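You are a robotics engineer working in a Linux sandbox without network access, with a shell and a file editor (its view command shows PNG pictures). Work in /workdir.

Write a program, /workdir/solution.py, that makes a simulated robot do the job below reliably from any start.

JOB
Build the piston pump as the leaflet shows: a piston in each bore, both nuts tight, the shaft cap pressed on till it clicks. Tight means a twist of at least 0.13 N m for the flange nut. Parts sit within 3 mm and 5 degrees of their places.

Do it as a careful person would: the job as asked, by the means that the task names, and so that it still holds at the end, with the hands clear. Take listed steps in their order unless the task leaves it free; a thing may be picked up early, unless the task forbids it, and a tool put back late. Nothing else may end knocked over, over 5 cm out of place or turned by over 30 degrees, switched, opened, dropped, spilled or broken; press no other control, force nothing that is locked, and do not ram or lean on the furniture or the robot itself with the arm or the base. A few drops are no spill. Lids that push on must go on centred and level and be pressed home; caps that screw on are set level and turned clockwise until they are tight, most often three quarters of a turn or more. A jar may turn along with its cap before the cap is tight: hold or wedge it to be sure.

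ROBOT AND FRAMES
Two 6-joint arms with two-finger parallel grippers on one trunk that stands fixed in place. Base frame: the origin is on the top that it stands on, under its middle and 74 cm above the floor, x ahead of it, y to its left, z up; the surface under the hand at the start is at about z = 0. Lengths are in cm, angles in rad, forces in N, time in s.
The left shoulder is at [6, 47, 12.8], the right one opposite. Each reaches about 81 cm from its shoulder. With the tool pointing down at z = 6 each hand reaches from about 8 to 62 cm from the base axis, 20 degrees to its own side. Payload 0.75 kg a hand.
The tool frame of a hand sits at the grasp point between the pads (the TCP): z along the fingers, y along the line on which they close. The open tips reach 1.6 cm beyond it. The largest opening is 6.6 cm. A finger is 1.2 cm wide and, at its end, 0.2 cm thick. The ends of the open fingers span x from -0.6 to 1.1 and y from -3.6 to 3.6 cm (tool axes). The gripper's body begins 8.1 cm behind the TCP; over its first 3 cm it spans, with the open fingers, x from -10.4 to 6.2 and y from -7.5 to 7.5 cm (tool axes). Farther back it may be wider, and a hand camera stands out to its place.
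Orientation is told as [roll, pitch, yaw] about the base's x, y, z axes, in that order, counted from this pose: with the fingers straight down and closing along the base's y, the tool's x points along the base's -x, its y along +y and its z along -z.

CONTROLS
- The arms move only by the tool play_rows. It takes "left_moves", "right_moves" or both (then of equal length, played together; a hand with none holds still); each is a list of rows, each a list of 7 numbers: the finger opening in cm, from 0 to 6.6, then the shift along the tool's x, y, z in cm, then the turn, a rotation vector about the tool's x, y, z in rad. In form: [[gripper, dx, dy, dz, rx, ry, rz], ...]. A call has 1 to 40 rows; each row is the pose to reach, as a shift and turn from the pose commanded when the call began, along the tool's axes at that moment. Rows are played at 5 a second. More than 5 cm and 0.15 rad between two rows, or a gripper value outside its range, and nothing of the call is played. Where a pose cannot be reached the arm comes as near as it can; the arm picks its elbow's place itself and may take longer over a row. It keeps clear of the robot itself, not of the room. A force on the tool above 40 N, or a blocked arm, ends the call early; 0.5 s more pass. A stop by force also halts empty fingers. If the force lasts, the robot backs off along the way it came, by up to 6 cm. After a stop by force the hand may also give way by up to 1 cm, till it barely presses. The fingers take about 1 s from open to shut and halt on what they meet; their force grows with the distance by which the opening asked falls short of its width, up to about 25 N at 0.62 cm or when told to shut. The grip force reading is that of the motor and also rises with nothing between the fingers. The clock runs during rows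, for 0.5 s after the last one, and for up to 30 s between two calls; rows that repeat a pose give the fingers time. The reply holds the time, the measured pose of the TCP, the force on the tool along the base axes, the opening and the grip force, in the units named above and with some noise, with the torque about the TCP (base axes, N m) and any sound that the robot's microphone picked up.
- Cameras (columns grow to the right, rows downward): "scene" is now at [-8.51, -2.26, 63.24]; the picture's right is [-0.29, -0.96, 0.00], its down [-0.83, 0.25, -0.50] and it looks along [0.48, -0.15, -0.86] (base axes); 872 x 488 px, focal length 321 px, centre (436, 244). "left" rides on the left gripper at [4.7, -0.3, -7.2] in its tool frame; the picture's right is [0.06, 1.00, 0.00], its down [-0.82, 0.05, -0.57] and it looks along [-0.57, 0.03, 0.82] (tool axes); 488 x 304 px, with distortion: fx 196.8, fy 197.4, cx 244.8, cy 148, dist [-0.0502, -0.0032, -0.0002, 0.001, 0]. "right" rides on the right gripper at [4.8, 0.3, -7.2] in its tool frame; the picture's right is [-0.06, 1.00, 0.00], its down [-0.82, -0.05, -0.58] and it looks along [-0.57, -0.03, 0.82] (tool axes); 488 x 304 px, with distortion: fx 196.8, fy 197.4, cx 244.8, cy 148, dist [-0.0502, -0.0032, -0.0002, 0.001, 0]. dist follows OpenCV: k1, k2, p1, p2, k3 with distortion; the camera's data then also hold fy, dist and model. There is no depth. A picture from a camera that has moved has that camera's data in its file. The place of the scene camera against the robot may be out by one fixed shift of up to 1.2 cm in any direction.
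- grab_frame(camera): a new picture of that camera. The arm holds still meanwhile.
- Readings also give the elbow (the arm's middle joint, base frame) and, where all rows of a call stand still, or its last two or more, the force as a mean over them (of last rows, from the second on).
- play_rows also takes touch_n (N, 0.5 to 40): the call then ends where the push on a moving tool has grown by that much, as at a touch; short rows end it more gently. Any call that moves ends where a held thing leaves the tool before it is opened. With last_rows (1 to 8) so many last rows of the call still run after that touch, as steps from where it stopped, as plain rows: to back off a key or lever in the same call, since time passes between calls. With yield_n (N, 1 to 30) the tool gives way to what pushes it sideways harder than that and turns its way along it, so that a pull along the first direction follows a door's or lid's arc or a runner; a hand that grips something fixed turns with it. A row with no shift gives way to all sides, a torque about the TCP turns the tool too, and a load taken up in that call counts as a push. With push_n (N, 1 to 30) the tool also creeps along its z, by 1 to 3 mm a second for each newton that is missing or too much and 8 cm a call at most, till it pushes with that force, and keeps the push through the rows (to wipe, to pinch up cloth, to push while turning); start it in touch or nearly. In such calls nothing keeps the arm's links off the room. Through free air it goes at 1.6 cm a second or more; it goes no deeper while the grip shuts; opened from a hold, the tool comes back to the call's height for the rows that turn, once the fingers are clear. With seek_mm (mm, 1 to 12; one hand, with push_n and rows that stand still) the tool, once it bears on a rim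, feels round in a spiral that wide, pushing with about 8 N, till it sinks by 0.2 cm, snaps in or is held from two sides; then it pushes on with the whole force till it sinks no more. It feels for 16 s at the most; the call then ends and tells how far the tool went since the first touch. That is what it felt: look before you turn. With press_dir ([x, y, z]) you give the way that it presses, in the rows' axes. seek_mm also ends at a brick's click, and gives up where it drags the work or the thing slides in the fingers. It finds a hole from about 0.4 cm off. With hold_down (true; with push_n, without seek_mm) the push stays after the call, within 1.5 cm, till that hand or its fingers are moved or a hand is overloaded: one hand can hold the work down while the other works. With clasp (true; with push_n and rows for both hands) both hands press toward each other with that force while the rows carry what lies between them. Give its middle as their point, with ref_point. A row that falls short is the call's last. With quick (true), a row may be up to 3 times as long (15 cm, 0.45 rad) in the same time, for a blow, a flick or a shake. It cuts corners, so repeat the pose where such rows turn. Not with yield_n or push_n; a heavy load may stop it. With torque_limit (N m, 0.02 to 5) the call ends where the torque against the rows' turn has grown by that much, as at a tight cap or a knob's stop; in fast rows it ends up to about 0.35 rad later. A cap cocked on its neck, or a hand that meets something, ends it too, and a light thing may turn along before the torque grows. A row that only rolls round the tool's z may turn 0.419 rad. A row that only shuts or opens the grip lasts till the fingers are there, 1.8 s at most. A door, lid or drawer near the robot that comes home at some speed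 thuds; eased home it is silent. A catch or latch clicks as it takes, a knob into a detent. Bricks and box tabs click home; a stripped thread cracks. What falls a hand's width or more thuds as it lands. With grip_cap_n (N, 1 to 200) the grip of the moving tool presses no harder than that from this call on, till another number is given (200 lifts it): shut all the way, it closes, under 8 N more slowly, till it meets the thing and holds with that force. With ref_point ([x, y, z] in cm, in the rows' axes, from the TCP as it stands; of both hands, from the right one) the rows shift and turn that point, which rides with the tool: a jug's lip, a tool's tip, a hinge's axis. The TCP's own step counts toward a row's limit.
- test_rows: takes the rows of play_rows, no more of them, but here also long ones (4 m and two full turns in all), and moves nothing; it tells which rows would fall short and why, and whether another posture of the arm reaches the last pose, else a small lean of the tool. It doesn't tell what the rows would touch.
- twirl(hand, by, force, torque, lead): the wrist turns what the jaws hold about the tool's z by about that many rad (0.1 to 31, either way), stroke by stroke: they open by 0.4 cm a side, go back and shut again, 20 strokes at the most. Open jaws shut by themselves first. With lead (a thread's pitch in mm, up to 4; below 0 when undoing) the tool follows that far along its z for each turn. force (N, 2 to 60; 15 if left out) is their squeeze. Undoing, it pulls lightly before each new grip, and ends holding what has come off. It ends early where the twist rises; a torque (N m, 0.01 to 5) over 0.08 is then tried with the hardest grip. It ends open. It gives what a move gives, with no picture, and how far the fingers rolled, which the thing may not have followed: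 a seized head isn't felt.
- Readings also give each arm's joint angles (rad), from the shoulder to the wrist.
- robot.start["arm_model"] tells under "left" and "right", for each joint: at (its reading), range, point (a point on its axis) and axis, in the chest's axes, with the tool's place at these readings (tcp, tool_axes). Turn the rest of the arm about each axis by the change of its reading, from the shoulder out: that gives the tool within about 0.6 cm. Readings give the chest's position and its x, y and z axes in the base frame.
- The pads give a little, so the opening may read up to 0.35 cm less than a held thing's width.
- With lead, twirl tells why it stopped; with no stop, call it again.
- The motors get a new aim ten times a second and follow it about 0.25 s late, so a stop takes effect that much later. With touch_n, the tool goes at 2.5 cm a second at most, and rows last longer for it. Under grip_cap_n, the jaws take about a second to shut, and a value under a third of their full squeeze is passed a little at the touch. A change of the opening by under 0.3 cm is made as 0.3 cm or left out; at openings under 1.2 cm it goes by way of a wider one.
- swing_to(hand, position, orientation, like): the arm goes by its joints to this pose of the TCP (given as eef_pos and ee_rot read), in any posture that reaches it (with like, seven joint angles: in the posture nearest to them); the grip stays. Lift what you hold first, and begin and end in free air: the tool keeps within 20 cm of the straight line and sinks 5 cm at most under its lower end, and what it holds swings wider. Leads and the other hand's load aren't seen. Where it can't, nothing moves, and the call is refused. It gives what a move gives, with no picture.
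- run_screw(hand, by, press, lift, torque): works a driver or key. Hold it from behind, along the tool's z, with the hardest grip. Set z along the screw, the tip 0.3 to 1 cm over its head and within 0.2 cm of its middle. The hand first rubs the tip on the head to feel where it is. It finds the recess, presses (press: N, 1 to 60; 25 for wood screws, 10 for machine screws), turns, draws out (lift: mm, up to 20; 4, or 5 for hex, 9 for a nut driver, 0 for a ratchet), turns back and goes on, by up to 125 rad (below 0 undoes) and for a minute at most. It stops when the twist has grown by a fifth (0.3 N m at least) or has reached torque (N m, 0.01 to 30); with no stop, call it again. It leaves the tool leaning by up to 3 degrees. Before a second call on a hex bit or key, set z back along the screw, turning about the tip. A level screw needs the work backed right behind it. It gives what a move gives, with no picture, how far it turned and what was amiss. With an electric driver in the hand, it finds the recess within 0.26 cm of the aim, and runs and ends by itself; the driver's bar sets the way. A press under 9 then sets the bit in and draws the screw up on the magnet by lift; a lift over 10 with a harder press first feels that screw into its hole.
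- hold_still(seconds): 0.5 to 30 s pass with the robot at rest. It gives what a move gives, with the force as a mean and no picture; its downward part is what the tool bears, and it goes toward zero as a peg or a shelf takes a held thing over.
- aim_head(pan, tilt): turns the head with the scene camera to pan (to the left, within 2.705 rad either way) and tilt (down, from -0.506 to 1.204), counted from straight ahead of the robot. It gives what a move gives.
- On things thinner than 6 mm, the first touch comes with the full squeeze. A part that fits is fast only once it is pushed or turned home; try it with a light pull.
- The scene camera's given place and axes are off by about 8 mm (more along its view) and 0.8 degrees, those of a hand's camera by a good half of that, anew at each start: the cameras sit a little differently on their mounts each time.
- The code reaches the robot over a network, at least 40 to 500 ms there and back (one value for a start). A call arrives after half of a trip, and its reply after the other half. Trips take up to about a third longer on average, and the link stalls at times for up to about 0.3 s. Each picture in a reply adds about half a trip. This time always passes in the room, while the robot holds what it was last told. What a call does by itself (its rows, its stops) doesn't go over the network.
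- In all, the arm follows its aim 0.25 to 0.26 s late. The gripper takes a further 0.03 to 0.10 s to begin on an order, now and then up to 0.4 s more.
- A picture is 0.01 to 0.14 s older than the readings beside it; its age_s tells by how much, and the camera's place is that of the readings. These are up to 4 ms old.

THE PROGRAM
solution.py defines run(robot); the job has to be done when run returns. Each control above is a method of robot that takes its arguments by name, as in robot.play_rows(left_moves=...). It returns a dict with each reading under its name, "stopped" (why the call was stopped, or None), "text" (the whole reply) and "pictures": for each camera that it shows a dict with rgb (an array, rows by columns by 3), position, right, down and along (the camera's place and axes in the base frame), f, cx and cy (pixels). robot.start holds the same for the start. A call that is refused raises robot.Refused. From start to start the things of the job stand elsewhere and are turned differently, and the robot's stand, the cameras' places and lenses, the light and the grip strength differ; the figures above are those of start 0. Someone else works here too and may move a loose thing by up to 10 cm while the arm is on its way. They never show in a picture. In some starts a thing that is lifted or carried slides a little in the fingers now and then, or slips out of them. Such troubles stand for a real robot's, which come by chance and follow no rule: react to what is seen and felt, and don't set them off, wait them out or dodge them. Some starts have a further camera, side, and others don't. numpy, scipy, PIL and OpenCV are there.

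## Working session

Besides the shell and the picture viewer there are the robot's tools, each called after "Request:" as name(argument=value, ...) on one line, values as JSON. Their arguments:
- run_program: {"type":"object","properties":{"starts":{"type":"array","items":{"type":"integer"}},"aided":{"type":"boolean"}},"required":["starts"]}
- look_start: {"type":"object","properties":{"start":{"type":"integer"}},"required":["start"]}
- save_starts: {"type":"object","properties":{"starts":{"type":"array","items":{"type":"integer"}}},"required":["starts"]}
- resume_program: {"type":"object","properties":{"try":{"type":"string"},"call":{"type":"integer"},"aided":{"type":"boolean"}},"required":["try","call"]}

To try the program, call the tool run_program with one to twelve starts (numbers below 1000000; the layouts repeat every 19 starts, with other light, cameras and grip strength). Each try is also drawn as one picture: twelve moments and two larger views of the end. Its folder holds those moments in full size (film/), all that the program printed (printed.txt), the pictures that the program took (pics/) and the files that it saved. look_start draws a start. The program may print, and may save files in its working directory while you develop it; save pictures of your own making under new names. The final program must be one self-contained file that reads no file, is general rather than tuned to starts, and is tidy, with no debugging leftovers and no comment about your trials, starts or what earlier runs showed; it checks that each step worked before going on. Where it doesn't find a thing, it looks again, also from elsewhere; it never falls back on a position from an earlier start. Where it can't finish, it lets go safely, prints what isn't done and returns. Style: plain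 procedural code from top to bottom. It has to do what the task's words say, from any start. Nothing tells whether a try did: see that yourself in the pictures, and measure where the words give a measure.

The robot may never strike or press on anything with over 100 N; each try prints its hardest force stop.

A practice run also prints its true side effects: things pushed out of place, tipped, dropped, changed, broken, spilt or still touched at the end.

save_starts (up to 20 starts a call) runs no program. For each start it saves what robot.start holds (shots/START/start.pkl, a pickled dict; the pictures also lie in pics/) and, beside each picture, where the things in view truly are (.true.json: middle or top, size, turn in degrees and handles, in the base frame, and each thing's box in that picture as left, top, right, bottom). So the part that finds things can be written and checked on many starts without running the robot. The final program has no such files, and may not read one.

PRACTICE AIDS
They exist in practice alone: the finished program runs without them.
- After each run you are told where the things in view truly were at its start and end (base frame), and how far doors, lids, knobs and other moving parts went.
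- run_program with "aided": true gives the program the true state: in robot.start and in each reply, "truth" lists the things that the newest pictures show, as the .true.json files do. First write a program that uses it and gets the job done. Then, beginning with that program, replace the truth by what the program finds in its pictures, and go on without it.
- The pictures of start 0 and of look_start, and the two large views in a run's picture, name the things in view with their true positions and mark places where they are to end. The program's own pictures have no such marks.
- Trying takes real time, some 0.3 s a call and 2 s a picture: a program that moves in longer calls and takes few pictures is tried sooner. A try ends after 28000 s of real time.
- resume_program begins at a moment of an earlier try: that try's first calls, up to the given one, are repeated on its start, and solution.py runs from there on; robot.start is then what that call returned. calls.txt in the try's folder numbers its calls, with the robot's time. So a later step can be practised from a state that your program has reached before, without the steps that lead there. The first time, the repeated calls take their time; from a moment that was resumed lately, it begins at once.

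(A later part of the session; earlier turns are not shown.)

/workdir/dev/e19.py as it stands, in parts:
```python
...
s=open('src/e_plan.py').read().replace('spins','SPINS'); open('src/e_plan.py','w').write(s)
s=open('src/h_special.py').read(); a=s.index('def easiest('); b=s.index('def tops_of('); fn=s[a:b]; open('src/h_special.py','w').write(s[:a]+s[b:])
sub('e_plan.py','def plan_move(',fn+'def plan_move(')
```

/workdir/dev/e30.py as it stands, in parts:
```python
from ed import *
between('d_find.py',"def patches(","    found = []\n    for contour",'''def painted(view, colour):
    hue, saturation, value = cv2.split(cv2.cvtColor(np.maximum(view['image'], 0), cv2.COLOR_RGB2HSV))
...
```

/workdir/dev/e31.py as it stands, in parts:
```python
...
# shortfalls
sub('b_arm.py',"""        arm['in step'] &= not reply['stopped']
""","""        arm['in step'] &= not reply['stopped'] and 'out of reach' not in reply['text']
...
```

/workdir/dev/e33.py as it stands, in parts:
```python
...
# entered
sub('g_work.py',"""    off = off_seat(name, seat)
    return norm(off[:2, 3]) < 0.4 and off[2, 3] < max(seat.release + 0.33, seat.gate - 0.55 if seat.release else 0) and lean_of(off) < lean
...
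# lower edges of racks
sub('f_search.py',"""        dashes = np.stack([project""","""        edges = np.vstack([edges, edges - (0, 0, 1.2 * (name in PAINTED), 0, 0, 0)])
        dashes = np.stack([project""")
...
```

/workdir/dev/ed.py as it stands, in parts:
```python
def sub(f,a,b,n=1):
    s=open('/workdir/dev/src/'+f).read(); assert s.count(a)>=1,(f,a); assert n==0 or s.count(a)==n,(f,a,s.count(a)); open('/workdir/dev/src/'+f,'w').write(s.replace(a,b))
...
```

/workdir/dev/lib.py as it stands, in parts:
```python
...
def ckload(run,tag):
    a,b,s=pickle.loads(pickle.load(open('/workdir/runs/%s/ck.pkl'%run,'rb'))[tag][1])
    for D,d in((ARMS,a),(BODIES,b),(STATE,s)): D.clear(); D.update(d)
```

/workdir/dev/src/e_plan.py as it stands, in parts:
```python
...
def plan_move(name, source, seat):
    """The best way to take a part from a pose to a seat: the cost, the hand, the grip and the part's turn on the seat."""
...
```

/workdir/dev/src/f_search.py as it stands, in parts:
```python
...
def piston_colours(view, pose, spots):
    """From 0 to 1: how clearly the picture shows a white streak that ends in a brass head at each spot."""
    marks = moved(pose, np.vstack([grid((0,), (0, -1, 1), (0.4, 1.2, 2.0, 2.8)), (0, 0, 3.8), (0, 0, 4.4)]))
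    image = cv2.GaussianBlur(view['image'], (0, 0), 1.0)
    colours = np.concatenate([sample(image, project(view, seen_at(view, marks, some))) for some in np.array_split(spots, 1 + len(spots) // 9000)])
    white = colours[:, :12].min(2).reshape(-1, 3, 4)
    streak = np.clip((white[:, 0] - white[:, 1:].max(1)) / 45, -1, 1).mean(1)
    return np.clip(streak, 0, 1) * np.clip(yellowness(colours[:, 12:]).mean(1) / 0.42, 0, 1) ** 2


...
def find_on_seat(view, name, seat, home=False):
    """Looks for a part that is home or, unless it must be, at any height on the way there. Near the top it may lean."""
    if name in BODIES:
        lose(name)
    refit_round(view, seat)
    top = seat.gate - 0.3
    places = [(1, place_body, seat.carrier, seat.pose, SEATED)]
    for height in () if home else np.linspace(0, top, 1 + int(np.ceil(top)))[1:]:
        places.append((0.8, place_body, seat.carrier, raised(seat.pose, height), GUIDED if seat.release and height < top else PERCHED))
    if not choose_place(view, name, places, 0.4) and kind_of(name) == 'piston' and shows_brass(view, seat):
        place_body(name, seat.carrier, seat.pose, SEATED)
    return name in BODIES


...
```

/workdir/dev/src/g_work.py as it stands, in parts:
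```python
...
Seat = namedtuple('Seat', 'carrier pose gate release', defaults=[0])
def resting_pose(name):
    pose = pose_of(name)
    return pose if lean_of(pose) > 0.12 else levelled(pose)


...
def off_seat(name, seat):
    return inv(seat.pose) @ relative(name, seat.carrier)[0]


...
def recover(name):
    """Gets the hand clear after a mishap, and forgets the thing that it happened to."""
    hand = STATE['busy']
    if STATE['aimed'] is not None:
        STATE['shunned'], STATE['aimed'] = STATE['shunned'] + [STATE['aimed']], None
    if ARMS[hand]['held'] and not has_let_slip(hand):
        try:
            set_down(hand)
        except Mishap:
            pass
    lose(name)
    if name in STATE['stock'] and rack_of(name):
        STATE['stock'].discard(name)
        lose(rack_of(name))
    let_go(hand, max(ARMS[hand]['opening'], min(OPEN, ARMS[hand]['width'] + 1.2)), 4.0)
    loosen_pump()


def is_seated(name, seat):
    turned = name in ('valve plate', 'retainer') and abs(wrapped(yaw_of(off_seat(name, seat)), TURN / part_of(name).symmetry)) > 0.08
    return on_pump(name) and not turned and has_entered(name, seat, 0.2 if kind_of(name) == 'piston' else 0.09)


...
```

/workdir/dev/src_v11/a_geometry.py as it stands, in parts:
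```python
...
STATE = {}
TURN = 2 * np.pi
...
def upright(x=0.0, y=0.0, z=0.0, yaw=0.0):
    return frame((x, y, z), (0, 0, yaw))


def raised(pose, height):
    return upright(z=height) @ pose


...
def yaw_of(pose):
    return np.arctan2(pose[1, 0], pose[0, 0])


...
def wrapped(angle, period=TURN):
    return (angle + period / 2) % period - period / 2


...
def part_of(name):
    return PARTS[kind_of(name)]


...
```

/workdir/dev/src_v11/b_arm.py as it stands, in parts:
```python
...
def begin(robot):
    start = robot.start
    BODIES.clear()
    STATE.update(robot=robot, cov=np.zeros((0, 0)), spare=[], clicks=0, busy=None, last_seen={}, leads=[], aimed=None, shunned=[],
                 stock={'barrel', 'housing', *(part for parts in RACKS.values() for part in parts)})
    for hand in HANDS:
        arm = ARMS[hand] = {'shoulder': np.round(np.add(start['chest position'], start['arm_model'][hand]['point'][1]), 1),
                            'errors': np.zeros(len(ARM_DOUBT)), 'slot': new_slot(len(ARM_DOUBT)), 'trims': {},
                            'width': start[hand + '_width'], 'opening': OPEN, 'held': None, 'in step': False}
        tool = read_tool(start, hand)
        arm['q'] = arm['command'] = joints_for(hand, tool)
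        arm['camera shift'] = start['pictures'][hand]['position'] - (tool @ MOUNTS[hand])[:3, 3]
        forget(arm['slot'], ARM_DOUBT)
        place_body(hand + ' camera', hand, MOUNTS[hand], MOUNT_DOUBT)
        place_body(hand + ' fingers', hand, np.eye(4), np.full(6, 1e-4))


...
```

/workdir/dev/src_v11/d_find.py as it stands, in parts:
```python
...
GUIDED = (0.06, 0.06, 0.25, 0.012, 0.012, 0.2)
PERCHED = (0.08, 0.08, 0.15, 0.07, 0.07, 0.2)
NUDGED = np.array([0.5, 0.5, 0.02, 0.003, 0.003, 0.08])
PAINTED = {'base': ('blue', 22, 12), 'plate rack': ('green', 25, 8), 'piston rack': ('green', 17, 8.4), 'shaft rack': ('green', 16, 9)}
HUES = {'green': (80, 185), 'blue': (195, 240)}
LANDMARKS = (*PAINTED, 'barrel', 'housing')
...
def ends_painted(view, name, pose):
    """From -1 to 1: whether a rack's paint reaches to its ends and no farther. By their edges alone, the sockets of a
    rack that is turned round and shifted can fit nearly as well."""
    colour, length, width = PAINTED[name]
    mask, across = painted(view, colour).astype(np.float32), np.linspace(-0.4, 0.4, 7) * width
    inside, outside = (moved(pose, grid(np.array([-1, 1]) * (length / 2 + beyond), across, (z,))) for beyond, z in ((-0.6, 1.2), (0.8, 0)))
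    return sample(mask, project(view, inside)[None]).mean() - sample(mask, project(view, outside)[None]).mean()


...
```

```bash
cd /workdir/dev; cat > e34.py <<'E'
from ed import *
sub('d_find.py',"'piston rack': ('green', 17, 8.4), 'shaft rack': ('green', 16, 9)}","'piston rack': ('green', 17, 8.4),\n           'shaft rack': ('green', 16, 9)}")
sub('d_find.py',"across, (z,))) for beyond, z in ((-0.6, 1.2), (0.8, 0)))","across, (z,)))\n                       for beyond, z in ((-0.6, 1.2), (0.8, 0)))")
sub('f_search.py',"marks, some))) for some in np.array_split(spots, 1 + len(spots) // 9000)])","marks, some)))\n                              for some in np.array_split(spots, 1 + len(spots) // 9000)])")
sub('f_search.py',"""        places.append((0.8, place_body, seat.carrier, raised(seat.pose, height), GUIDED if seat.release and height < top else PERCHED))
""","""        doubt = GUIDED if seat.release and height < top else PERCHED
        places.append((0.8, place_body, seat.carrier, raised(seat.pose, height), doubt))
""")
sub('g_work.py',"""    turned = name in ('valve plate', 'retainer') and abs(wrapped(yaw_of(off_seat(name, seat)), TURN / part_of(name).symmetry)) > 0.08
""","""    turn = wrapped(yaw_of(off_seat(name, seat)), TURN / part_of(name).symmetry)
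    turned = name in ('valve plate', 'retainer') and abs(turn) > 0.08
""")
sub('g_work.py',"""    hand = STATE['busy']
    if STATE['aimed']""","""    hand = STATE['busy'] or 'left'
    if STATE['aimed']""")
sub('b_arm.py',"leads=[], aimed=None, shunned=[],\n                 stock=","leads=[], aimed=None,\n                 shunned=[], stock=")
s=open('src/h_special.py').read().rstrip('\n')+'\n\n\n'; open('src/h_special.py','w').write(s)
E
PYTHONPATH=. python3 e34.py; python3 und.py; for f in src/*.py; do tail -c 3 $f | xxd -p; done; python3 - <<'E'
from lib import *
ckload('066_start46','s9'); STATE.setdefault('shunned',[])
c,h,g,t=plan_move('shaft',resting_pose('shaft'),Seat('barrel', upright(z=1.0), 4.4, 0.1)); print(c,h,np.arccos(-g[2,2]),g[2,0])
E
./mk.sh pw.py; cp -r src src_v12
```

```text
unused ['run', 'fit_pistons']
long []
1.9437141175982453 right 0.45000000000000007 -0.43496553411123023
bash: xxd: command not found
bash: xxd: command not found
bash: xxd: command not found
bash: xxd: command not found
bash: xxd: command not found
bash: xxd: command not found
bash: xxd: command not found
bash: xxd: command not found
bash: xxd: command not found
```

Request:
run_program(starts=[78,79,80,82,83,84,85,86,88,89,90,94])

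```text
start 78: the program ran to its end; ended at 1427 s after 829 calls; force stops 0; side effects: none; picture: runs/067_start78/film.png
truly, at the start (base frame, cm): valve plate middle [40.4, 26.6, 2.7], turned -100.0 degrees; cylinder barrel middle [13.5, -6.5, 2.5], turned -120.0 degrees; guide collar middle [19.6, -23.1, 1.9], turned -95.0 degrees; retainer plate middle [38.8, 18.2, 2.6], turned -100.0 degrees; piston middle [16.8, 22.1, 3.6], turned -60.0 degrees; drive shaft middle [18.5, -34.0, 6.6], turned -95.0 degrees; thrust plate middle [37.3, 9.8, 2.7], turned -100.0 degrees; shaft bearing middle [18.8, -28.5, 1.8], turned -95.0 degrees; pump housing middle [37.6, -24.1, 4.9], turned -86.0 degrees; flange nut middle [14.8, -22.6, 1.9], turned -95.0 degrees; flange nut middle [14.3, -27.6, 1.9], turned -95.0 degrees; shaft cap middle [13.6, -32.6, 2.2], turned -95.0 degrees; plate holder middle [38.8, 18.2, 1.4], turned -100.0 degrees; leaflet middle [61.8, -3.9, 13.3], turned -92.0 degrees; piston holder middle [13.0, 24.6, 1.5], turned -60.0 degrees; shaft holder middle [16.9, -28.3, 2.0], turned -95.0 degrees
truly, at the end (base frame, cm): valve plate middle [23.5, 0.0, 4.3], turned -90.0 degrees; cylinder barrel middle [23.5, 0.0, 7.1], turned -142.0 degrees; guide collar middle [23.5, 0.0, 9.3], turned -99.0 degrees; retainer plate middle [23.5, 0.1, 9.8], turned -142.0 degrees; drive shaft middle [23.5, 0.0, 11.0], turned -76.0 degrees; thrust plate middle [23.5, 0.1, 10.7], turned -137.0 degrees; shaft bearing middle [23.5, 0.0, 11.6], turned -88.0 degrees; pump housing middle [23.5, 0.1, 8.9], turned -90.0 degrees; flange nut middle [23.5, -6.8, 5.9], turned -74.0 degrees; flange nut middle [23.5, 6.8, 5.9], turned -85.0 degrees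; shaft cap middle [23.5, 0.0, 15.8], turned -115.0 degrees; shaft holder middle [16.8, -28.4, 2.0], turned -96.0 degrees
32 FOUND shaft rack None [ 17.19 -28.33  -0.     0.     0.    -1.66]
826 TEXT heard: snap
829 END OK

start 79: the program ran to its end; ended at 1462 s after 867 calls; force stops 0; side effects: none; picture: runs/067_start79/film.png
truly, at the start (base frame, cm): valve plate middle [41.5, 23.5, 2.7], turned -90.0 degrees; cylinder barrel middle [22.5, -19.0, 2.5], turned -109.0 degrees; guide collar middle [22.3, -32.8, 1.9], turned -62.0 degrees; retainer plate middle [41.6, 15.0, 2.6], turned -90.0 degrees; piston middle [10.8, 16.3, 3.6], turned -115.0 degrees; piston middle [15.3, 16.5, 3.6], turned -115.0 degrees; drive shaft middle [27.4, -42.5, 6.6], turned -62.0 degrees; thrust plate middle [41.6, 6.5, 2.7], turned -90.0 degrees; shaft bearing middle [24.7, -37.7, 1.8], turned -62.0 degrees; pump housing middle [41.8, -31.8, 4.9], turned -98.0 degrees; flange nut middle [18.1, -35.0, 1.9], turned -62.0 degrees; flange nut middle [20.4, -39.4, 1.9], turned -62.0 degrees; shaft cap middle [22.5, -43.9, 2.2], turned -62.0 degrees; plate holder middle [41.6, 15.0, 1.4], turned -90.0 degrees; piston holder middle [15.1, 20.9, 1.5], turned -115.0 degrees; leaflet middle [64.4, -4.6, 13.3], turned -101.0 degrees
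truly, at the end (base frame, cm): valve plate middle [28.5, -5.0, 4.3], turned -90.0 degrees; cylinder barrel middle [28.5, -5.0, 7.1], turned -90.0 degrees; guide collar middle [28.5, -5.0, 9.3], turned -39.0 degrees; retainer plate middle [28.5, -4.9, 9.8], turned -91.0 degrees; piston middle [26.9, -6.3, 8.0], turned -104.0 degrees; piston middle [30.6, -4.5, 8.1], turned -118.0 degrees; drive shaft middle [28.5, -5.0, 11.0], turned -6.0 degrees; thrust plate middle [28.5, -5.0, 10.7], turned -112.0 degrees; shaft bearing middle [28.5, -5.0, 11.6], turned -32.0 degrees; pump housing middle [28.4, -5.0, 8.9], turned -90.0 degrees; flange nut middle [28.5, -11.8, 5.9], turned -3.0 degrees; flange nut middle [28.5, 1.8, 5.9], turned -94.0 degrees; shaft cap middle [28.5, -5.0, 15.8], turned -9.0 degrees; shaft holder middle [22.9, -38.7, 2.0], turned -63.0 degrees
291 MISHAP piston 5 ['press_in', 'press', 'check_seats'] 
295 FOUND piston 5 barrel [28.36 -6.66  7.72 -0.02  0.    1.05]
472 TEXT right hand out of reach, approached as far as the arm can: row 1 (row 1: the arm can't take that pos
813 MISHAP nut 2 ['fit_nut', 'tighten', 'check_nut'] [28.4   2.16  5.38]
818 FOUND nut 2 base [28.37  2.12  5.26 -0.02 -0.02 -1.58]
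864 TEXT heard: snap
867 END OK

start 80: the program ran to its end; ended at 508 s after 255 calls; force stops 0; side effects: none; picture: runs/067_start80/film.png
truly, at the start (base frame, cm): valve plate middle [1.6, -30.3, 2.7], turned 77.0 degrees; cylinder barrel middle [33.0, 10.9, 2.5], turned 97.0 degrees; guide collar middle [20.2, 18.1, 1.9], turned 87.0 degrees; retainer plate middle [3.6, -22.0, 2.6], turned 77.0 degrees; piston middle [23.6, -33.5, 3.6], turned 100.0 degrees; piston middle [22.9, -29.6, 3.6], turned 100.0 degrees; piston middle [22.2, -25.7, 3.6], turned 100.0 degrees; piston middle [21.5, -21.7, 3.6], turned 100.0 degrees; piston middle [19.3, -32.3, 3.6], turned 100.0 degrees; piston middle [18.6, -28.3, 3.6], turned 100.0 degrees; piston middle [17.9, -24.4, 3.6], turned 100.0 degrees; drive shaft middle [20.7, 29.1, 6.6], turned 87.0 degrees; thrust plate middle [5.6, -13.8, 2.7], turned 77.0 degrees; shaft bearing middle [20.6, 23.6, 1.8], turned 87.0 degrees; pump housing middle [1.4, 25.9, 4.9], turned 104.0 degrees; flange nut middle [25.0, 17.9, 1.9], turned 87.0 degrees
truly, at the end (base frame, cm): valve plate middle [16.5, 0.0, 4.3], turned 94.0 degrees; cylinder barrel middle [16.5, 0.0, 7.1], turned 90.0 degrees; guide collar middle [16.5, 0.0, 9.3], turned 83.0 degrees; retainer plate middle [22.9, -2.8, 2.0], turned -12.0 degrees; piston middle [23.6, -33.5, 3.6], turned 100.0 degrees; piston middle [22.9, -29.6, 3.6], turned 100.0 degrees; piston middle [22.2, -25.7, 3.6], turned 100.0 degrees; piston middle [21.5, -21.7, 3.6], turned 100.0 degrees; piston middle [19.3, -32.3, 3.6], turned 100.0 degrees; piston middle [18.6, -28.3, 3.6], turned 100.0 degrees; piston middle [17.9, -24.4, 3.6], turned 100.0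 degrees; drive shaft middle [20.7, 29.1, 6.6], turned 87.0 degrees; thrust plate middle [5.7, -13.8, 2.7], turned 77.0 degrees; shaft bearing middle [20.6, 23.6, 1.8], turned 87.0 degrees; pump housing middle [1.4, 25.9, 4.9], turned 104.0 degrees; flange nut middle [25.0, 17.9, 1.9], turned 87.0 degrees
Stopped, because the retainer was not found. Not done: retainer, piston in bore 1, piston in bore 6, piston in bore 2, piston in bore 5, piston in bore 7, piston in bore 3, shaft, thrust plate, bearing, housing, nuts, cap
61 MISHAP valve plate ['carry', 'put', 'insert'] [16.65 -0.64  6.59]
77 FOUND valve plate None [29.14 -6.65 -0.04  0.   -0.    0.72]
185 STOPPED 185 stopped in row 7 (right hand): the held thing left the tool; the commanded pose is now the
185 MISHAP retainer ['insert', 'sway', 'send'] [16.49 -0.3   9.62]
254 FAIL retainer Stuck('the retainer was not found') [('install', 1964), ('find', 1613)]
255 END OK

start 82: the program ran to its end; ended at 1520 s after 844 calls; force stops 0; side effects: none; picture: runs/067_start82/film.png
truly, at the start (base frame, cm): valve plate middle [29.0, -44.7, 2.7], turned 96.0 degrees; cylinder barrel middle [61.4, 1.3, 2.5], turned 121.0 degrees; guide collar middle [64.0, 13.9, 1.9], turned 104.0 degrees; retainer plate middle [28.1, -36.2, 2.6], turned 96.0 degrees; piston middle [50.8, -43.9, 3.6], turned 57.0 degrees; piston middle [53.0, -40.6, 3.6], turned 57.0 degrees; piston middle [55.1, -37.2, 3.6], turned 57.0 degrees; piston middle [57.3, -33.8, 3.6], turned 57.0 degrees; piston middle [48.5, -40.1, 3.6], turned 57.0 degrees; piston middle [50.7, -36.7, 3.6], turned 57.0 degrees; piston middle [52.8, -33.4, 3.6], turned 57.0 degrees; drive shaft middle [61.4, 24.6, 6.6], turned 104.0 degrees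; thrust plate middle [27.2, -27.8, 2.7], turned 96.0 degrees; shaft bearing middle [62.9, 19.3, 1.8], turned 104.0 degrees; pump housing middle [40.6, 12.7, 4.9], turned 72.0 degrees; flange nut middle [68.7, 15.1, 1.9], turned 104.0 degrees
truly, at the end (base frame, cm): valve plate middle [46.5, -10.0, 4.3], turned 90.0 degrees; cylinder barrel middle [46.5, -10.0, 7.1], turned 40.0 degrees; guide collar middle [46.5, -10.0, 9.3], turned 7.0 degrees; retainer plate middle [46.5, -9.9, 9.8], turned 91.0 degrees; drive shaft middle [46.5, -10.0, 11.0], turned 45.0 degrees; thrust plate middle [46.5, -10.0, 10.7], turned 72.0 degrees; shaft bearing middle [46.5, -10.0, 11.6], turned 44.0 degrees; pump housing middle [46.6, -10.1, 8.9], turned 90.0 degrees; flange nut middle [46.5, -3.2, 6.1], turned 157.0 degrees; flange nut middle [67.4, 20.0, 1.9], turned 104.0 degrees; shaft cap middle [66.4, 24.9, 2.2], turned 104.0 degrees; plate holder middle [28.0, -36.3, 1.4], turned 96.0 degrees; piston holder middle [52.3, -37.8, 1.5], turned 58.0 degrees
Stopped, because nut 1 does not get tight. Not done: nuts, cap
843 FAIL nuts Stuck('nut 1 does not get tight') [('fit_nuts', 2160), ('fit_nut', 2146)]
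844 END OK

start 83: the program ran to its end; ended at 1472 s after 885 calls; force stops 0; side effects: none; picture: runs/067_start83/film.png
truly, at the start (base frame, cm): valve plate middle [37.0, 20.9, 2.7], turned -61.0 degrees; cylinder barrel middle [25.8, -19.5, 2.5], turned -121.0 degrees; guide collar middle [15.0, -21.7, 1.9], turned -119.0 degrees; retainer plate middle [41.2, 13.5, 2.6], turned -61.0 degrees; drive shaft middle [9.7, -31.3, 6.6], turned -119.0 degrees; thrust plate middle [45.4, 6.1, 2.7], turned -61.0 degrees; shaft bearing middle [12.2, -26.4, 1.8], turned -119.0 degrees; pump housing middle [40.2, -23.3, 4.9], turned -84.0 degrees; shaft cap middle [5.8, -28.0, 2.2], turned -119.0 degrees; plate holder middle [41.2, 13.5, 1.4], turned -61.0 degrees; piston holder middle [9.2, 18.3, 1.5], turned -91.0 degrees; shaft holder middle [10.4, -25.5, 2.0], turned -119.0 degrees; leaflet middle [66.3, -1.1, 13.3], turned -85.0 degrees
truly, at the end (base frame, cm): valve plate middle [28.5, -5.0, 4.3], turned -89.0 degrees; cylinder barrel middle [28.5, -5.0, 7.1], turned -89.0 degrees; guide collar middle [28.5, -5.0, 9.3], turned -135.0 degrees; retainer plate middle [28.5, -5.0, 9.8], turned -89.0 degrees; drive shaft middle [28.5, -5.0, 11.0], turned -133.0 degrees; thrust plate middle [28.5, -5.0, 10.7], turned -60.0 degrees; shaft bearing middle [28.5, -5.0, 11.6], turned -133.0 degrees; pump housing middle [28.5, -5.1, 8.9], turned -90.0 degrees; flange nut middle [28.5, -11.8, 5.9], turned -142.0 degrees; flange nut middle [28.5, 1.8, 5.9], turned -157.0 degrees; shaft cap middle [28.5, -5.0, 15.8], turned -151.0 degrees
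96 FOUND collar shaft rack [ 15.22 -21.92   1.19  -0.     0.    -2.07]
524 STOPPED 524 stopped in row 12 (right hand): the held thing left the tool; the commanded pose is now th
524 TEXT heard: thud
524 MISHAP housing ['travel', 'follow', 'send'] [ 25.66 -26.6   15.43]
533 FOUND housing None [ 27.85 -34.77   0.02  -0.01   0.     1.44]
882 TEXT heard: snap
885 END OK

start 84: the program ran to its end; ended at 1471 s after 888 calls; force stops 0; side effects: none; picture: runs/067_start84/film.png
truly, at the start (base frame, cm): valve plate middle [44.0, 32.8, 2.7], turned -96.0 degrees; cylinder barrel middle [18.5, -1.9, 2.5], turned -83.0 degrees; guide collar middle [16.6, -22.9, 1.9], turned -91.0 degrees; retainer plate middle [43.1, 24.4, 2.6], turned -96.0 degrees; drive shaft middle [16.4, -33.9, 6.6], turned -91.0 degrees; thrust plate middle [42.3, 15.9, 2.7], turned -96.0 degrees; shaft bearing middle [16.3, -28.4, 1.8], turned -91.0 degrees; pump housing middle [45.5, -20.4, 4.9], turned -99.0 degrees; flange nut middle [11.8, -22.9, 1.9], turned -91.0 degrees; flange nut middle [11.7, -27.9, 1.9], turned -91.0 degrees; shaft cap middle [11.4, -32.9, 2.2], turned -91.0 degrees; plate holder middle [43.1, 24.4, 1.4], turned -96.0 degrees; shaft holder middle [14.3, -28.4, 2.0], turned -91.0 degrees; piston holder middle [10.1, 25.5, 1.5], turned -90.0 degrees
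truly, at the end (base frame, cm): valve plate middle [28.5, 5.0, 4.3], turned -90.0 degrees; cylinder barrel middle [28.5, 5.0, 7.1], turned -90.0 degrees; guide collar middle [28.5, 5.0, 9.3], turned -91.0 degrees; retainer plate middle [28.5, 5.0, 9.8], turned -141.0 degrees; drive shaft middle [28.5, 5.0, 11.0], turned 42.0 degrees; thrust plate middle [28.5, 5.0, 10.7], turned -157.0 degrees; shaft bearing middle [28.5, 5.0, 11.6], turned -5.0 degrees; pump housing middle [28.5, 5.1, 8.9], turned -90.0 degrees; flange nut middle [28.5, -1.8, 5.9], turned -84.0 degrees; flange nut middle [28.5, 11.8, 5.9], turned -45.0 degrees; shaft cap middle [28.5, 5.0, 15.8], turned 35.0 degrees; shaft holder middle [14.3, -28.4, 2.0], turned -91.0 degrees; plate holder middle [43.1, 24.4, 1.4], turned -96.0 degrees
32 FOUND piston rack None [ 9.62 25.12  0.   -0.    0.   -1.58]
35 FOUND shaft rack None [ 14.   -28.88   0.     0.    -0.    -1.58]
66 MISHAP barrel ['carry', 'take', 'check_place'] [18.21 -2.25 -0.03]
70 FOUND barrel None [11.17 -2.42 -0.01  0.    0.    0.32]
885 TEXT heard: snap
888 END OK

start 85: the program ran to its end; ended at 1866 s after 909 calls; force stops 0; side effects: none; picture: runs/067_start85/film.png
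truly, at the start (base frame, cm): valve plate middle [44.4, 19.5, 2.7], turned -88.0 degrees; cylinder barrel middle [12.1, -10.7, 2.5], turned -94.0 degrees; guide collar middle [10.2, -21.4, 1.9], turned -57.0 degrees; retainer plate middle [44.7, 11.0, 2.6], turned -88.0 degrees; piston middle [23.3, 12.9, 3.6], turned -64.0 degrees; piston middle [25.1, 9.3, 3.6], turned -64.0 degrees; piston middle [24.3, 20.0, 3.6], turned -64.0 degrees; piston middle [26.0, 16.4, 3.6], turned -64.0 degrees; piston middle [27.8, 12.8, 3.6], turned -64.0 degrees; drive shaft middle [16.1, -30.7, 6.6], turned -57.0 degrees; thrust plate middle [45.0, 2.5, 2.7], turned -88.0 degrees; shaft bearing middle [13.0, -26.2, 1.8], turned -57.0 degrees; pump housing middle [47.0, -25.9, 4.9], turned -83.0 degrees; flange nut middle [6.1, -24.0, 1.9], turned -57.0 degrees; flange nut middle [8.9, -28.2, 1.9], turned -57.0 degrees; shaft cap middle [11.4, -32.6, 2.2], turned -57.0 degrees
truly, at the end (base frame, cm): valve plate middle [28.5, -5.0, 4.3], turned -97.0 degrees; cylinder barrel middle [28.5, -5.0, 7.1], turned -90.0 degrees; guide collar middle [28.5, -4.9, 9.3], turned -66.0 degrees; retainer plate middle [28.5, -5.0, 9.8], turned -89.0 degrees; piston middle [26.5, -4.5, 8.0], turned -64.0 degrees; piston middle [30.2, -6.3, 8.1], turned -76.0 degrees; drive shaft middle [28.5, -5.0, 11.0], turned -60.0 degrees; thrust plate middle [28.5, -5.0, 10.7], turned -109.0 degrees; shaft bearing middle [28.5, -5.0, 11.6], turned -72.0 degrees; pump housing middle [28.4, -5.1, 8.9], turned -90.0 degrees; flange nut middle [28.5, -11.8, 5.9], turned -73.0 degrees; flange nut middle [28.5, 1.8, 5.9], turned -97.0 degrees; shaft cap middle [28.5, -5.0, 15.8], turned -55.0 degrees
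78 STOPPED 78 stopped in row 6 (right hand): the held thing left the tool; the commanded pose is now the
78 MISHAP valve plate ['slide', 'follow', 'send'] [41.5  -9.46  3.93]
87 FOUND valve plate None [41.37 -9.54 -0.03  0.   -0.    1.6 ]
113 MISHAP barrel ['carry', 'take', 'check_place'] [ 11.5  -10.2   -0.01]
117 FOUND barrel None [ 16.86 -14.24  -0.     0.    -0.     0.15]
906 TEXT heard: snap
909 END OK

start 86: the program ran to its end; ended at 1513 s after 731 calls; force stops 0; side effects: none; picture: runs/067_start86/film.png
truly, at the start (base frame, cm): valve plate middle [46.4, 33.9, 2.7], turned -95.0 degrees; cylinder barrel middle [20.4, -10.8, 2.5], turned -121.0 degrees; guide collar middle [22.4, -22.0, 1.9], turned -109.0 degrees; retainer plate middle [45.7, 25.4, 2.6], turned -95.0 degrees; piston middle [18.2, 25.4, 3.6], turned -113.0 degrees; piston middle [16.7, 21.7, 3.6], turned -113.0 degrees; piston middle [15.2, 18.0, 3.6], turned -113.0 degrees; piston middle [13.6, 14.3, 3.6], turned -113.0 degrees; piston middle [21.2, 22.0, 3.6], turned -113.0 degrees; piston middle [19.6, 18.3, 3.6], turned -113.0 degrees; piston middle [18.1, 14.6, 3.6], turned -113.0 degrees; drive shaft middle [18.8, -32.4, 6.6], turned -109.0 degrees; thrust plate middle [44.9, 16.9, 2.7], turned -95.0 degrees; shaft bearing middle [20.4, -27.1, 1.8], turned -109.0 degrees; pump housing middle [44.5, -24.1, 4.9], turned -100.0 degrees; flange nut middle [17.8, -20.4, 1.9], turned -109.0 degrees
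truly, at the end (base frame, cm): valve plate middle [28.5, 5.0, 4.3], turned -87.0 degrees; cylinder barrel middle [28.5, 5.0, 7.1], turned -142.0 degrees; guide collar middle [28.5, 5.0, 9.3], turned -91.0 degrees; retainer plate middle [28.4, 5.0, 9.8], turned -140.0 degrees; piston middle [30.4, 5.5, 12.2], turned -116.0 degrees; piston middle [16.7, 21.7, 3.6], turned -113.0 degrees; piston middle [15.2, 18.0, 3.6], turned -113.0 degrees; piston middle [18.7, 9.0, 0.7], turned -94.0 degrees; piston middle [21.2, 22.0, 3.6], turned -113.0 degrees; piston middle [19.6, 18.3, 3.6], turned -113.0 degrees; piston middle [18.1, 14.6, 3.6], turned -113.0 degrees; drive shaft middle [18.8, -32.4, 6.6], turned -109.0 degrees; thrust plate middle [44.9, 16.9, 2.7], turned -95.0 degrees; shaft bearing middle [20.4, -27.1, 1.8], turned -109.0 degrees; pump housing middle [44.5, -24.1, 4.9], turned -100.0 degrees; flange nut middle [17.8, -20.4, 1.9], turned -109.0 degrees
Stopped, because the piston 4 could not be brought to its place. Not done: piston in bore 1, piston in bore 6, piston in bore 2, piston in bore 5, piston in bore 7, piston in bore 3, shaft, thrust plate, bearing, housing, nuts, cap
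664 FOUND piston 4 None [21.4   8.32  0.67  2.14 -0.06 -2.2 ]
664 MISHAP piston 4 ['install', 'stand_up', 'easiest'] [21.4   8.32  0.67]
728 FOUND piston 4 None [21.4   8.36  0.69  2.13 -0.06 -2.21]
728 FOUND piston 4 None [21.4   8.36  0.69  2.13 -0.06 -2.21]
728 MISHAP piston 4 ['install', 'stand_up', 'easiest'] [21.4   8.36  0.69]
730 FAIL piston in bore 1 Stuck('the piston 4 could not be brought to its place') [('fit_pistons', 2054), ('press_in', 2038), ('install', 1974)]
731 END OK

start 88: the program ran to its end; ended at 1618 s after 854 calls; force stops 0; side effects: none; picture: runs/067_start88/film.png
truly, at the start (base frame, cm): valve plate middle [46.2, 25.2, 2.7], turned -83.0 degrees; cylinder barrel middle [18.4, -13.2, 2.5], turned -128.0 degrees; guide collar middle [26.1, -30.6, 1.9], turned -128.0 degrees; retainer plate middle [47.2, 16.7, 2.6], turned -83.0 degrees; piston middle [17.6, 13.4, 3.6], turned -75.0 degrees; piston middle [18.8, 24.1, 3.6], turned -75.0 degrees; piston middle [19.8, 20.2, 3.6], turned -75.0 degrees; piston middle [20.9, 16.4, 3.6], turned -75.0 degrees; drive shaft middle [19.4, -39.2, 6.6], turned -128.0 degrees; thrust plate middle [48.2, 8.3, 2.7], turned -83.0 degrees; shaft bearing middle [22.6, -34.8, 1.8], turned -128.0 degrees; pump housing middle [38.9, -30.3, 4.9], turned -83.0 degrees; flange nut middle [22.4, -27.6, 1.9], turned -128.0 degrees; flange nut middle [19.3, -31.5, 1.9], turned -128.0 degrees; shaft cap middle [16.0, -35.3, 2.2], turned -128.0 degrees; plate holder middle [47.2, 16.7, 1.4], turned -83.0 degrees
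truly, at the end (base frame, cm): valve plate middle [28.5, -5.0, 4.3], turned -90.0 degrees; cylinder barrel middle [28.5, -5.0, 7.1], turned -142.0 degrees; guide collar middle [28.4, -5.0, 9.3], turned -108.0 degrees; retainer plate middle [28.4, -5.0, 9.8], turned -91.0 degrees; drive shaft middle [28.5, -5.0, 11.0], turned -102.0 degrees; thrust plate middle [28.5, -5.0, 10.7], turned -109.0 degrees; shaft bearing middle [28.5, -5.1, 11.6], turned -100.0 degrees; pump housing middle [28.4, -5.0, 8.9], turned -90.0 degrees; flange nut middle [28.5, -11.8, 5.9], turned -72.0 degrees; flange nut middle [28.5, 1.8, 5.9], turned -97.0 degrees; shaft cap middle [28.5, -5.0, 15.8], turned -119.0 degrees; shaft holder middle [21.0, -33.5, 2.0], turned -128.0 degrees
32 FOUND shaft rack None [ 21.39 -33.57  -0.    -0.    -0.    -2.24]
851 TEXT heard: snap
854 END OK

start 89: the program ran to its end; ended at 1627 s after 993 calls; force stops 0; side effects: none; picture: runs/067_start89/film.png
truly, at the start (base frame, cm): valve plate middle [42.3, 18.6, 2.7], turned -78.0 degrees; cylinder barrel middle [15.8, -10.1, 2.5], turned -100.0 degrees; guide collar middle [15.9, -22.4, 1.9], turned -86.0 degrees; retainer plate middle [44.2, 10.3, 2.6], turned -78.0 degrees; piston middle [26.8, 22.2, 3.6], turned -104.0 degrees; piston middle [25.9, 18.3, 3.6], turned -104.0 degrees; piston middle [24.9, 14.4, 3.6], turned -104.0 degrees; piston middle [24.0, 10.5, 3.6], turned -104.0 degrees; piston middle [30.3, 19.3, 3.6], turned -104.0 degrees; piston middle [29.3, 15.4, 3.6], turned -104.0 degrees; piston middle [28.4, 11.5, 3.6], turned -104.0 degrees; drive shaft middle [16.6, -33.4, 6.6], turned -86.0 degrees; thrust plate middle [46.0, 2.0, 2.7], turned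 -78.0 degrees; shaft bearing middle [16.0, -27.9, 1.8], turned -86.0 degrees; pump housing middle [39.6, -19.1, 4.9], turned -78.0 degrees; flange nut middle [11.1, -22.7, 1.9], turned -86.0 degrees
truly, at the end (base frame, cm): valve plate middle [28.5, -5.0, 4.3], turned -90.0 degrees; cylinder barrel middle [28.5, -5.0, 7.1], turned -90.0 degrees; guide collar middle [28.5, -5.0, 9.3], turned -89.0 degrees; retainer plate middle [28.5, -5.0, 9.8], turned -89.0 degrees; drive shaft middle [28.5, -5.0, 11.0], turned -81.0 degrees; thrust plate middle [28.5, -5.0, 10.7], turned -97.0 degrees; shaft bearing middle [28.5, -5.0, 11.6], turned -86.0 degrees; pump housing middle [28.6, -5.0, 8.9], turned -90.0 degrees; flange nut middle [28.5, -11.8, 5.9], turned -73.0 degrees; flange nut middle [28.5, 1.8, 5.9], turned -37.0 degrees; shaft cap middle [28.5, -5.0, 15.8], turned -23.0 degrees; shaft holder middle [14.0, -28.1, 2.0], turned -87.0 degrees
907 FOUND cap None [43.58 10.23  1.18  0.02  0.03  0.01]
915 MISHAP cap ['install', 'carry', 'take'] [43.54 10.27  1.26]
923 FOUND cap None [43.53 10.57  1.14  0.04  0.01  0.06]
930 MISHAP cap ['install', 'carry', 'take'] [43.35 10.55  1.2 ]
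961 FOUND cap None [ 21.75 -26.64  -0.11  -0.01   0.01   0.1 ]
990 TEXT heard: snap
993 END OK

start 90: the program ran to its end; ended at 1484 s after 844 calls; force stops 0; side effects: none; picture: runs/067_start90/film.png
truly, at the start (base frame, cm): valve plate middle [39.0, 23.7, 2.7], turned -66.0 degrees; cylinder barrel middle [21.6, -19.7, 2.5], turned -105.0 degrees; guide collar middle [19.9, -35.0, 1.9], turned -56.0 degrees; retainer plate middle [42.4, 16.0, 2.6], turned -66.0 degrees; piston middle [14.4, 24.0, 3.6], turned -123.0 degrees; piston middle [16.6, 20.2, 3.6], turned -123.0 degrees; piston middle [14.4, 16.8, 3.6], turned -123.0 degrees; drive shaft middle [26.1, -44.1, 6.6], turned -56.0 degrees; thrust plate middle [45.9, 8.2, 2.7], turned -66.0 degrees; shaft bearing middle [22.8, -39.6, 1.8], turned -56.0 degrees; pump housing middle [37.4, -26.1, 4.9], turned -81.0 degrees; flange nut middle [16.0, -37.6, 1.9], turned -56.0 degrees; flange nut middle [18.7, -41.8, 1.9], turned -56.0 degrees; shaft cap middle [21.4, -46.0, 2.2], turned -56.0 degrees; piston holder middle [12.8, 17.9, 1.5], turned -123.0 degrees; plate holder middle [42.4, 16.0, 1.4], turned -66.0 degrees
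truly, at the end (base frame, cm): valve plate middle [28.5, -5.0, 4.3], turned -90.0 degrees; cylinder barrel middle [28.5, -5.0, 7.1], turned -88.0 degrees; retainer plate middle [28.5, -4.9, 9.8], turned -88.0 degrees; drive shaft middle [28.5, -5.0, 11.0], turned 1.0 degrees; thrust plate middle [28.6, -5.0, 10.7], turned -88.0 degrees; shaft bearing middle [28.6, -5.0, 11.6], turned -26.0 degrees; pump housing middle [28.6, -4.9, 8.9], turned -90.0 degrees; flange nut middle [28.5, -11.8, 5.9], turned -159.0 degrees; flange nut middle [28.5, 1.8, 5.9], turned 22.0 degrees; shaft cap middle [28.6, -4.9, 15.8], turned 4.0 degrees; shaft holder middle [21.1, -40.8, 2.0], turned -56.0 degrees
32 FOUND shaft rack None [ 22.02 -40.56   0.     0.     0.    -0.97]
841 TEXT heard: snap
844 END OK

start 94: the program ran to its end; ended at 1459 s after 837 calls; force stops 0; side effects: none; picture: runs/067_start94/film.png
truly, at the start (base frame, cm): valve plate middle [33.3, -33.5, 2.7], turned 117.0 degrees; cylinder barrel middle [27.8, 13.4, 2.5], turned 133.0 degrees; guide collar middle [9.7, 20.3, 1.9], turned 112.0 degrees; retainer plate middle [29.4, -26.0, 2.6], turned 117.0 degrees; piston middle [41.9, -3.1, 3.6], turned 154.0 degrees; piston middle [38.3, -1.4, 3.6], turned 154.0 degrees; piston middle [34.7, 0.4, 3.6], turned 154.0 degrees; piston middle [41.9, -7.6, 3.6], turned 154.0 degrees; piston middle [38.4, -5.9, 3.6], turned 154.0 degrees; piston middle [34.8, -4.1, 3.6], turned 154.0 degrees; drive shaft middle [5.6, 30.5, 6.6], turned 112.0 degrees; thrust plate middle [25.4, -18.4, 2.7], turned 117.0 degrees; shaft bearing middle [7.9, 25.5, 1.8], turned 112.0 degrees; pump housing middle [-8.0, 14.6, 4.9], turned 165.0 degrees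; flange nut middle [14.2, 22.1, 1.9], turned 112.0 degrees; flange nut middle [12.3, 26.7, 1.9], turned 112.0 degrees
truly, at the end (base frame, cm): valve plate middle [18.8, -2.5, 4.3], turned 134.0 degrees; cylinder barrel middle [18.8, -2.5, 7.1], turned 135.0 degrees; guide collar middle [18.8, -2.5, 9.3], turned 126.0 degrees; retainer plate middle [18.8, -2.5, 9.8], turned 135.0 degrees; drive shaft middle [18.7, -2.5, 11.0], turned 106.0 degrees; thrust plate middle [18.7, -2.5, 10.7], turned 92.0 degrees; shaft bearing middle [18.7, -2.5, 11.7], turned 116.0 degrees; pump housing middle [18.6, -2.5, 8.9], turned 135.0 degrees; flange nut middle [13.9, 2.3, 5.9], turned 155.0 degrees; flange nut middle [23.5, -7.3, 5.9], turned 137.0 degrees; shaft cap middle [18.7, -2.5, 15.8], turned 106.0 degrees; plate holder middle [29.3, -26.0, 1.4], turned 117.0 degrees
32 FOUND shaft rack None [ 9.31 26.37  0.   -0.    0.    1.96]
834 TEXT heard: snap
837 END OK
```

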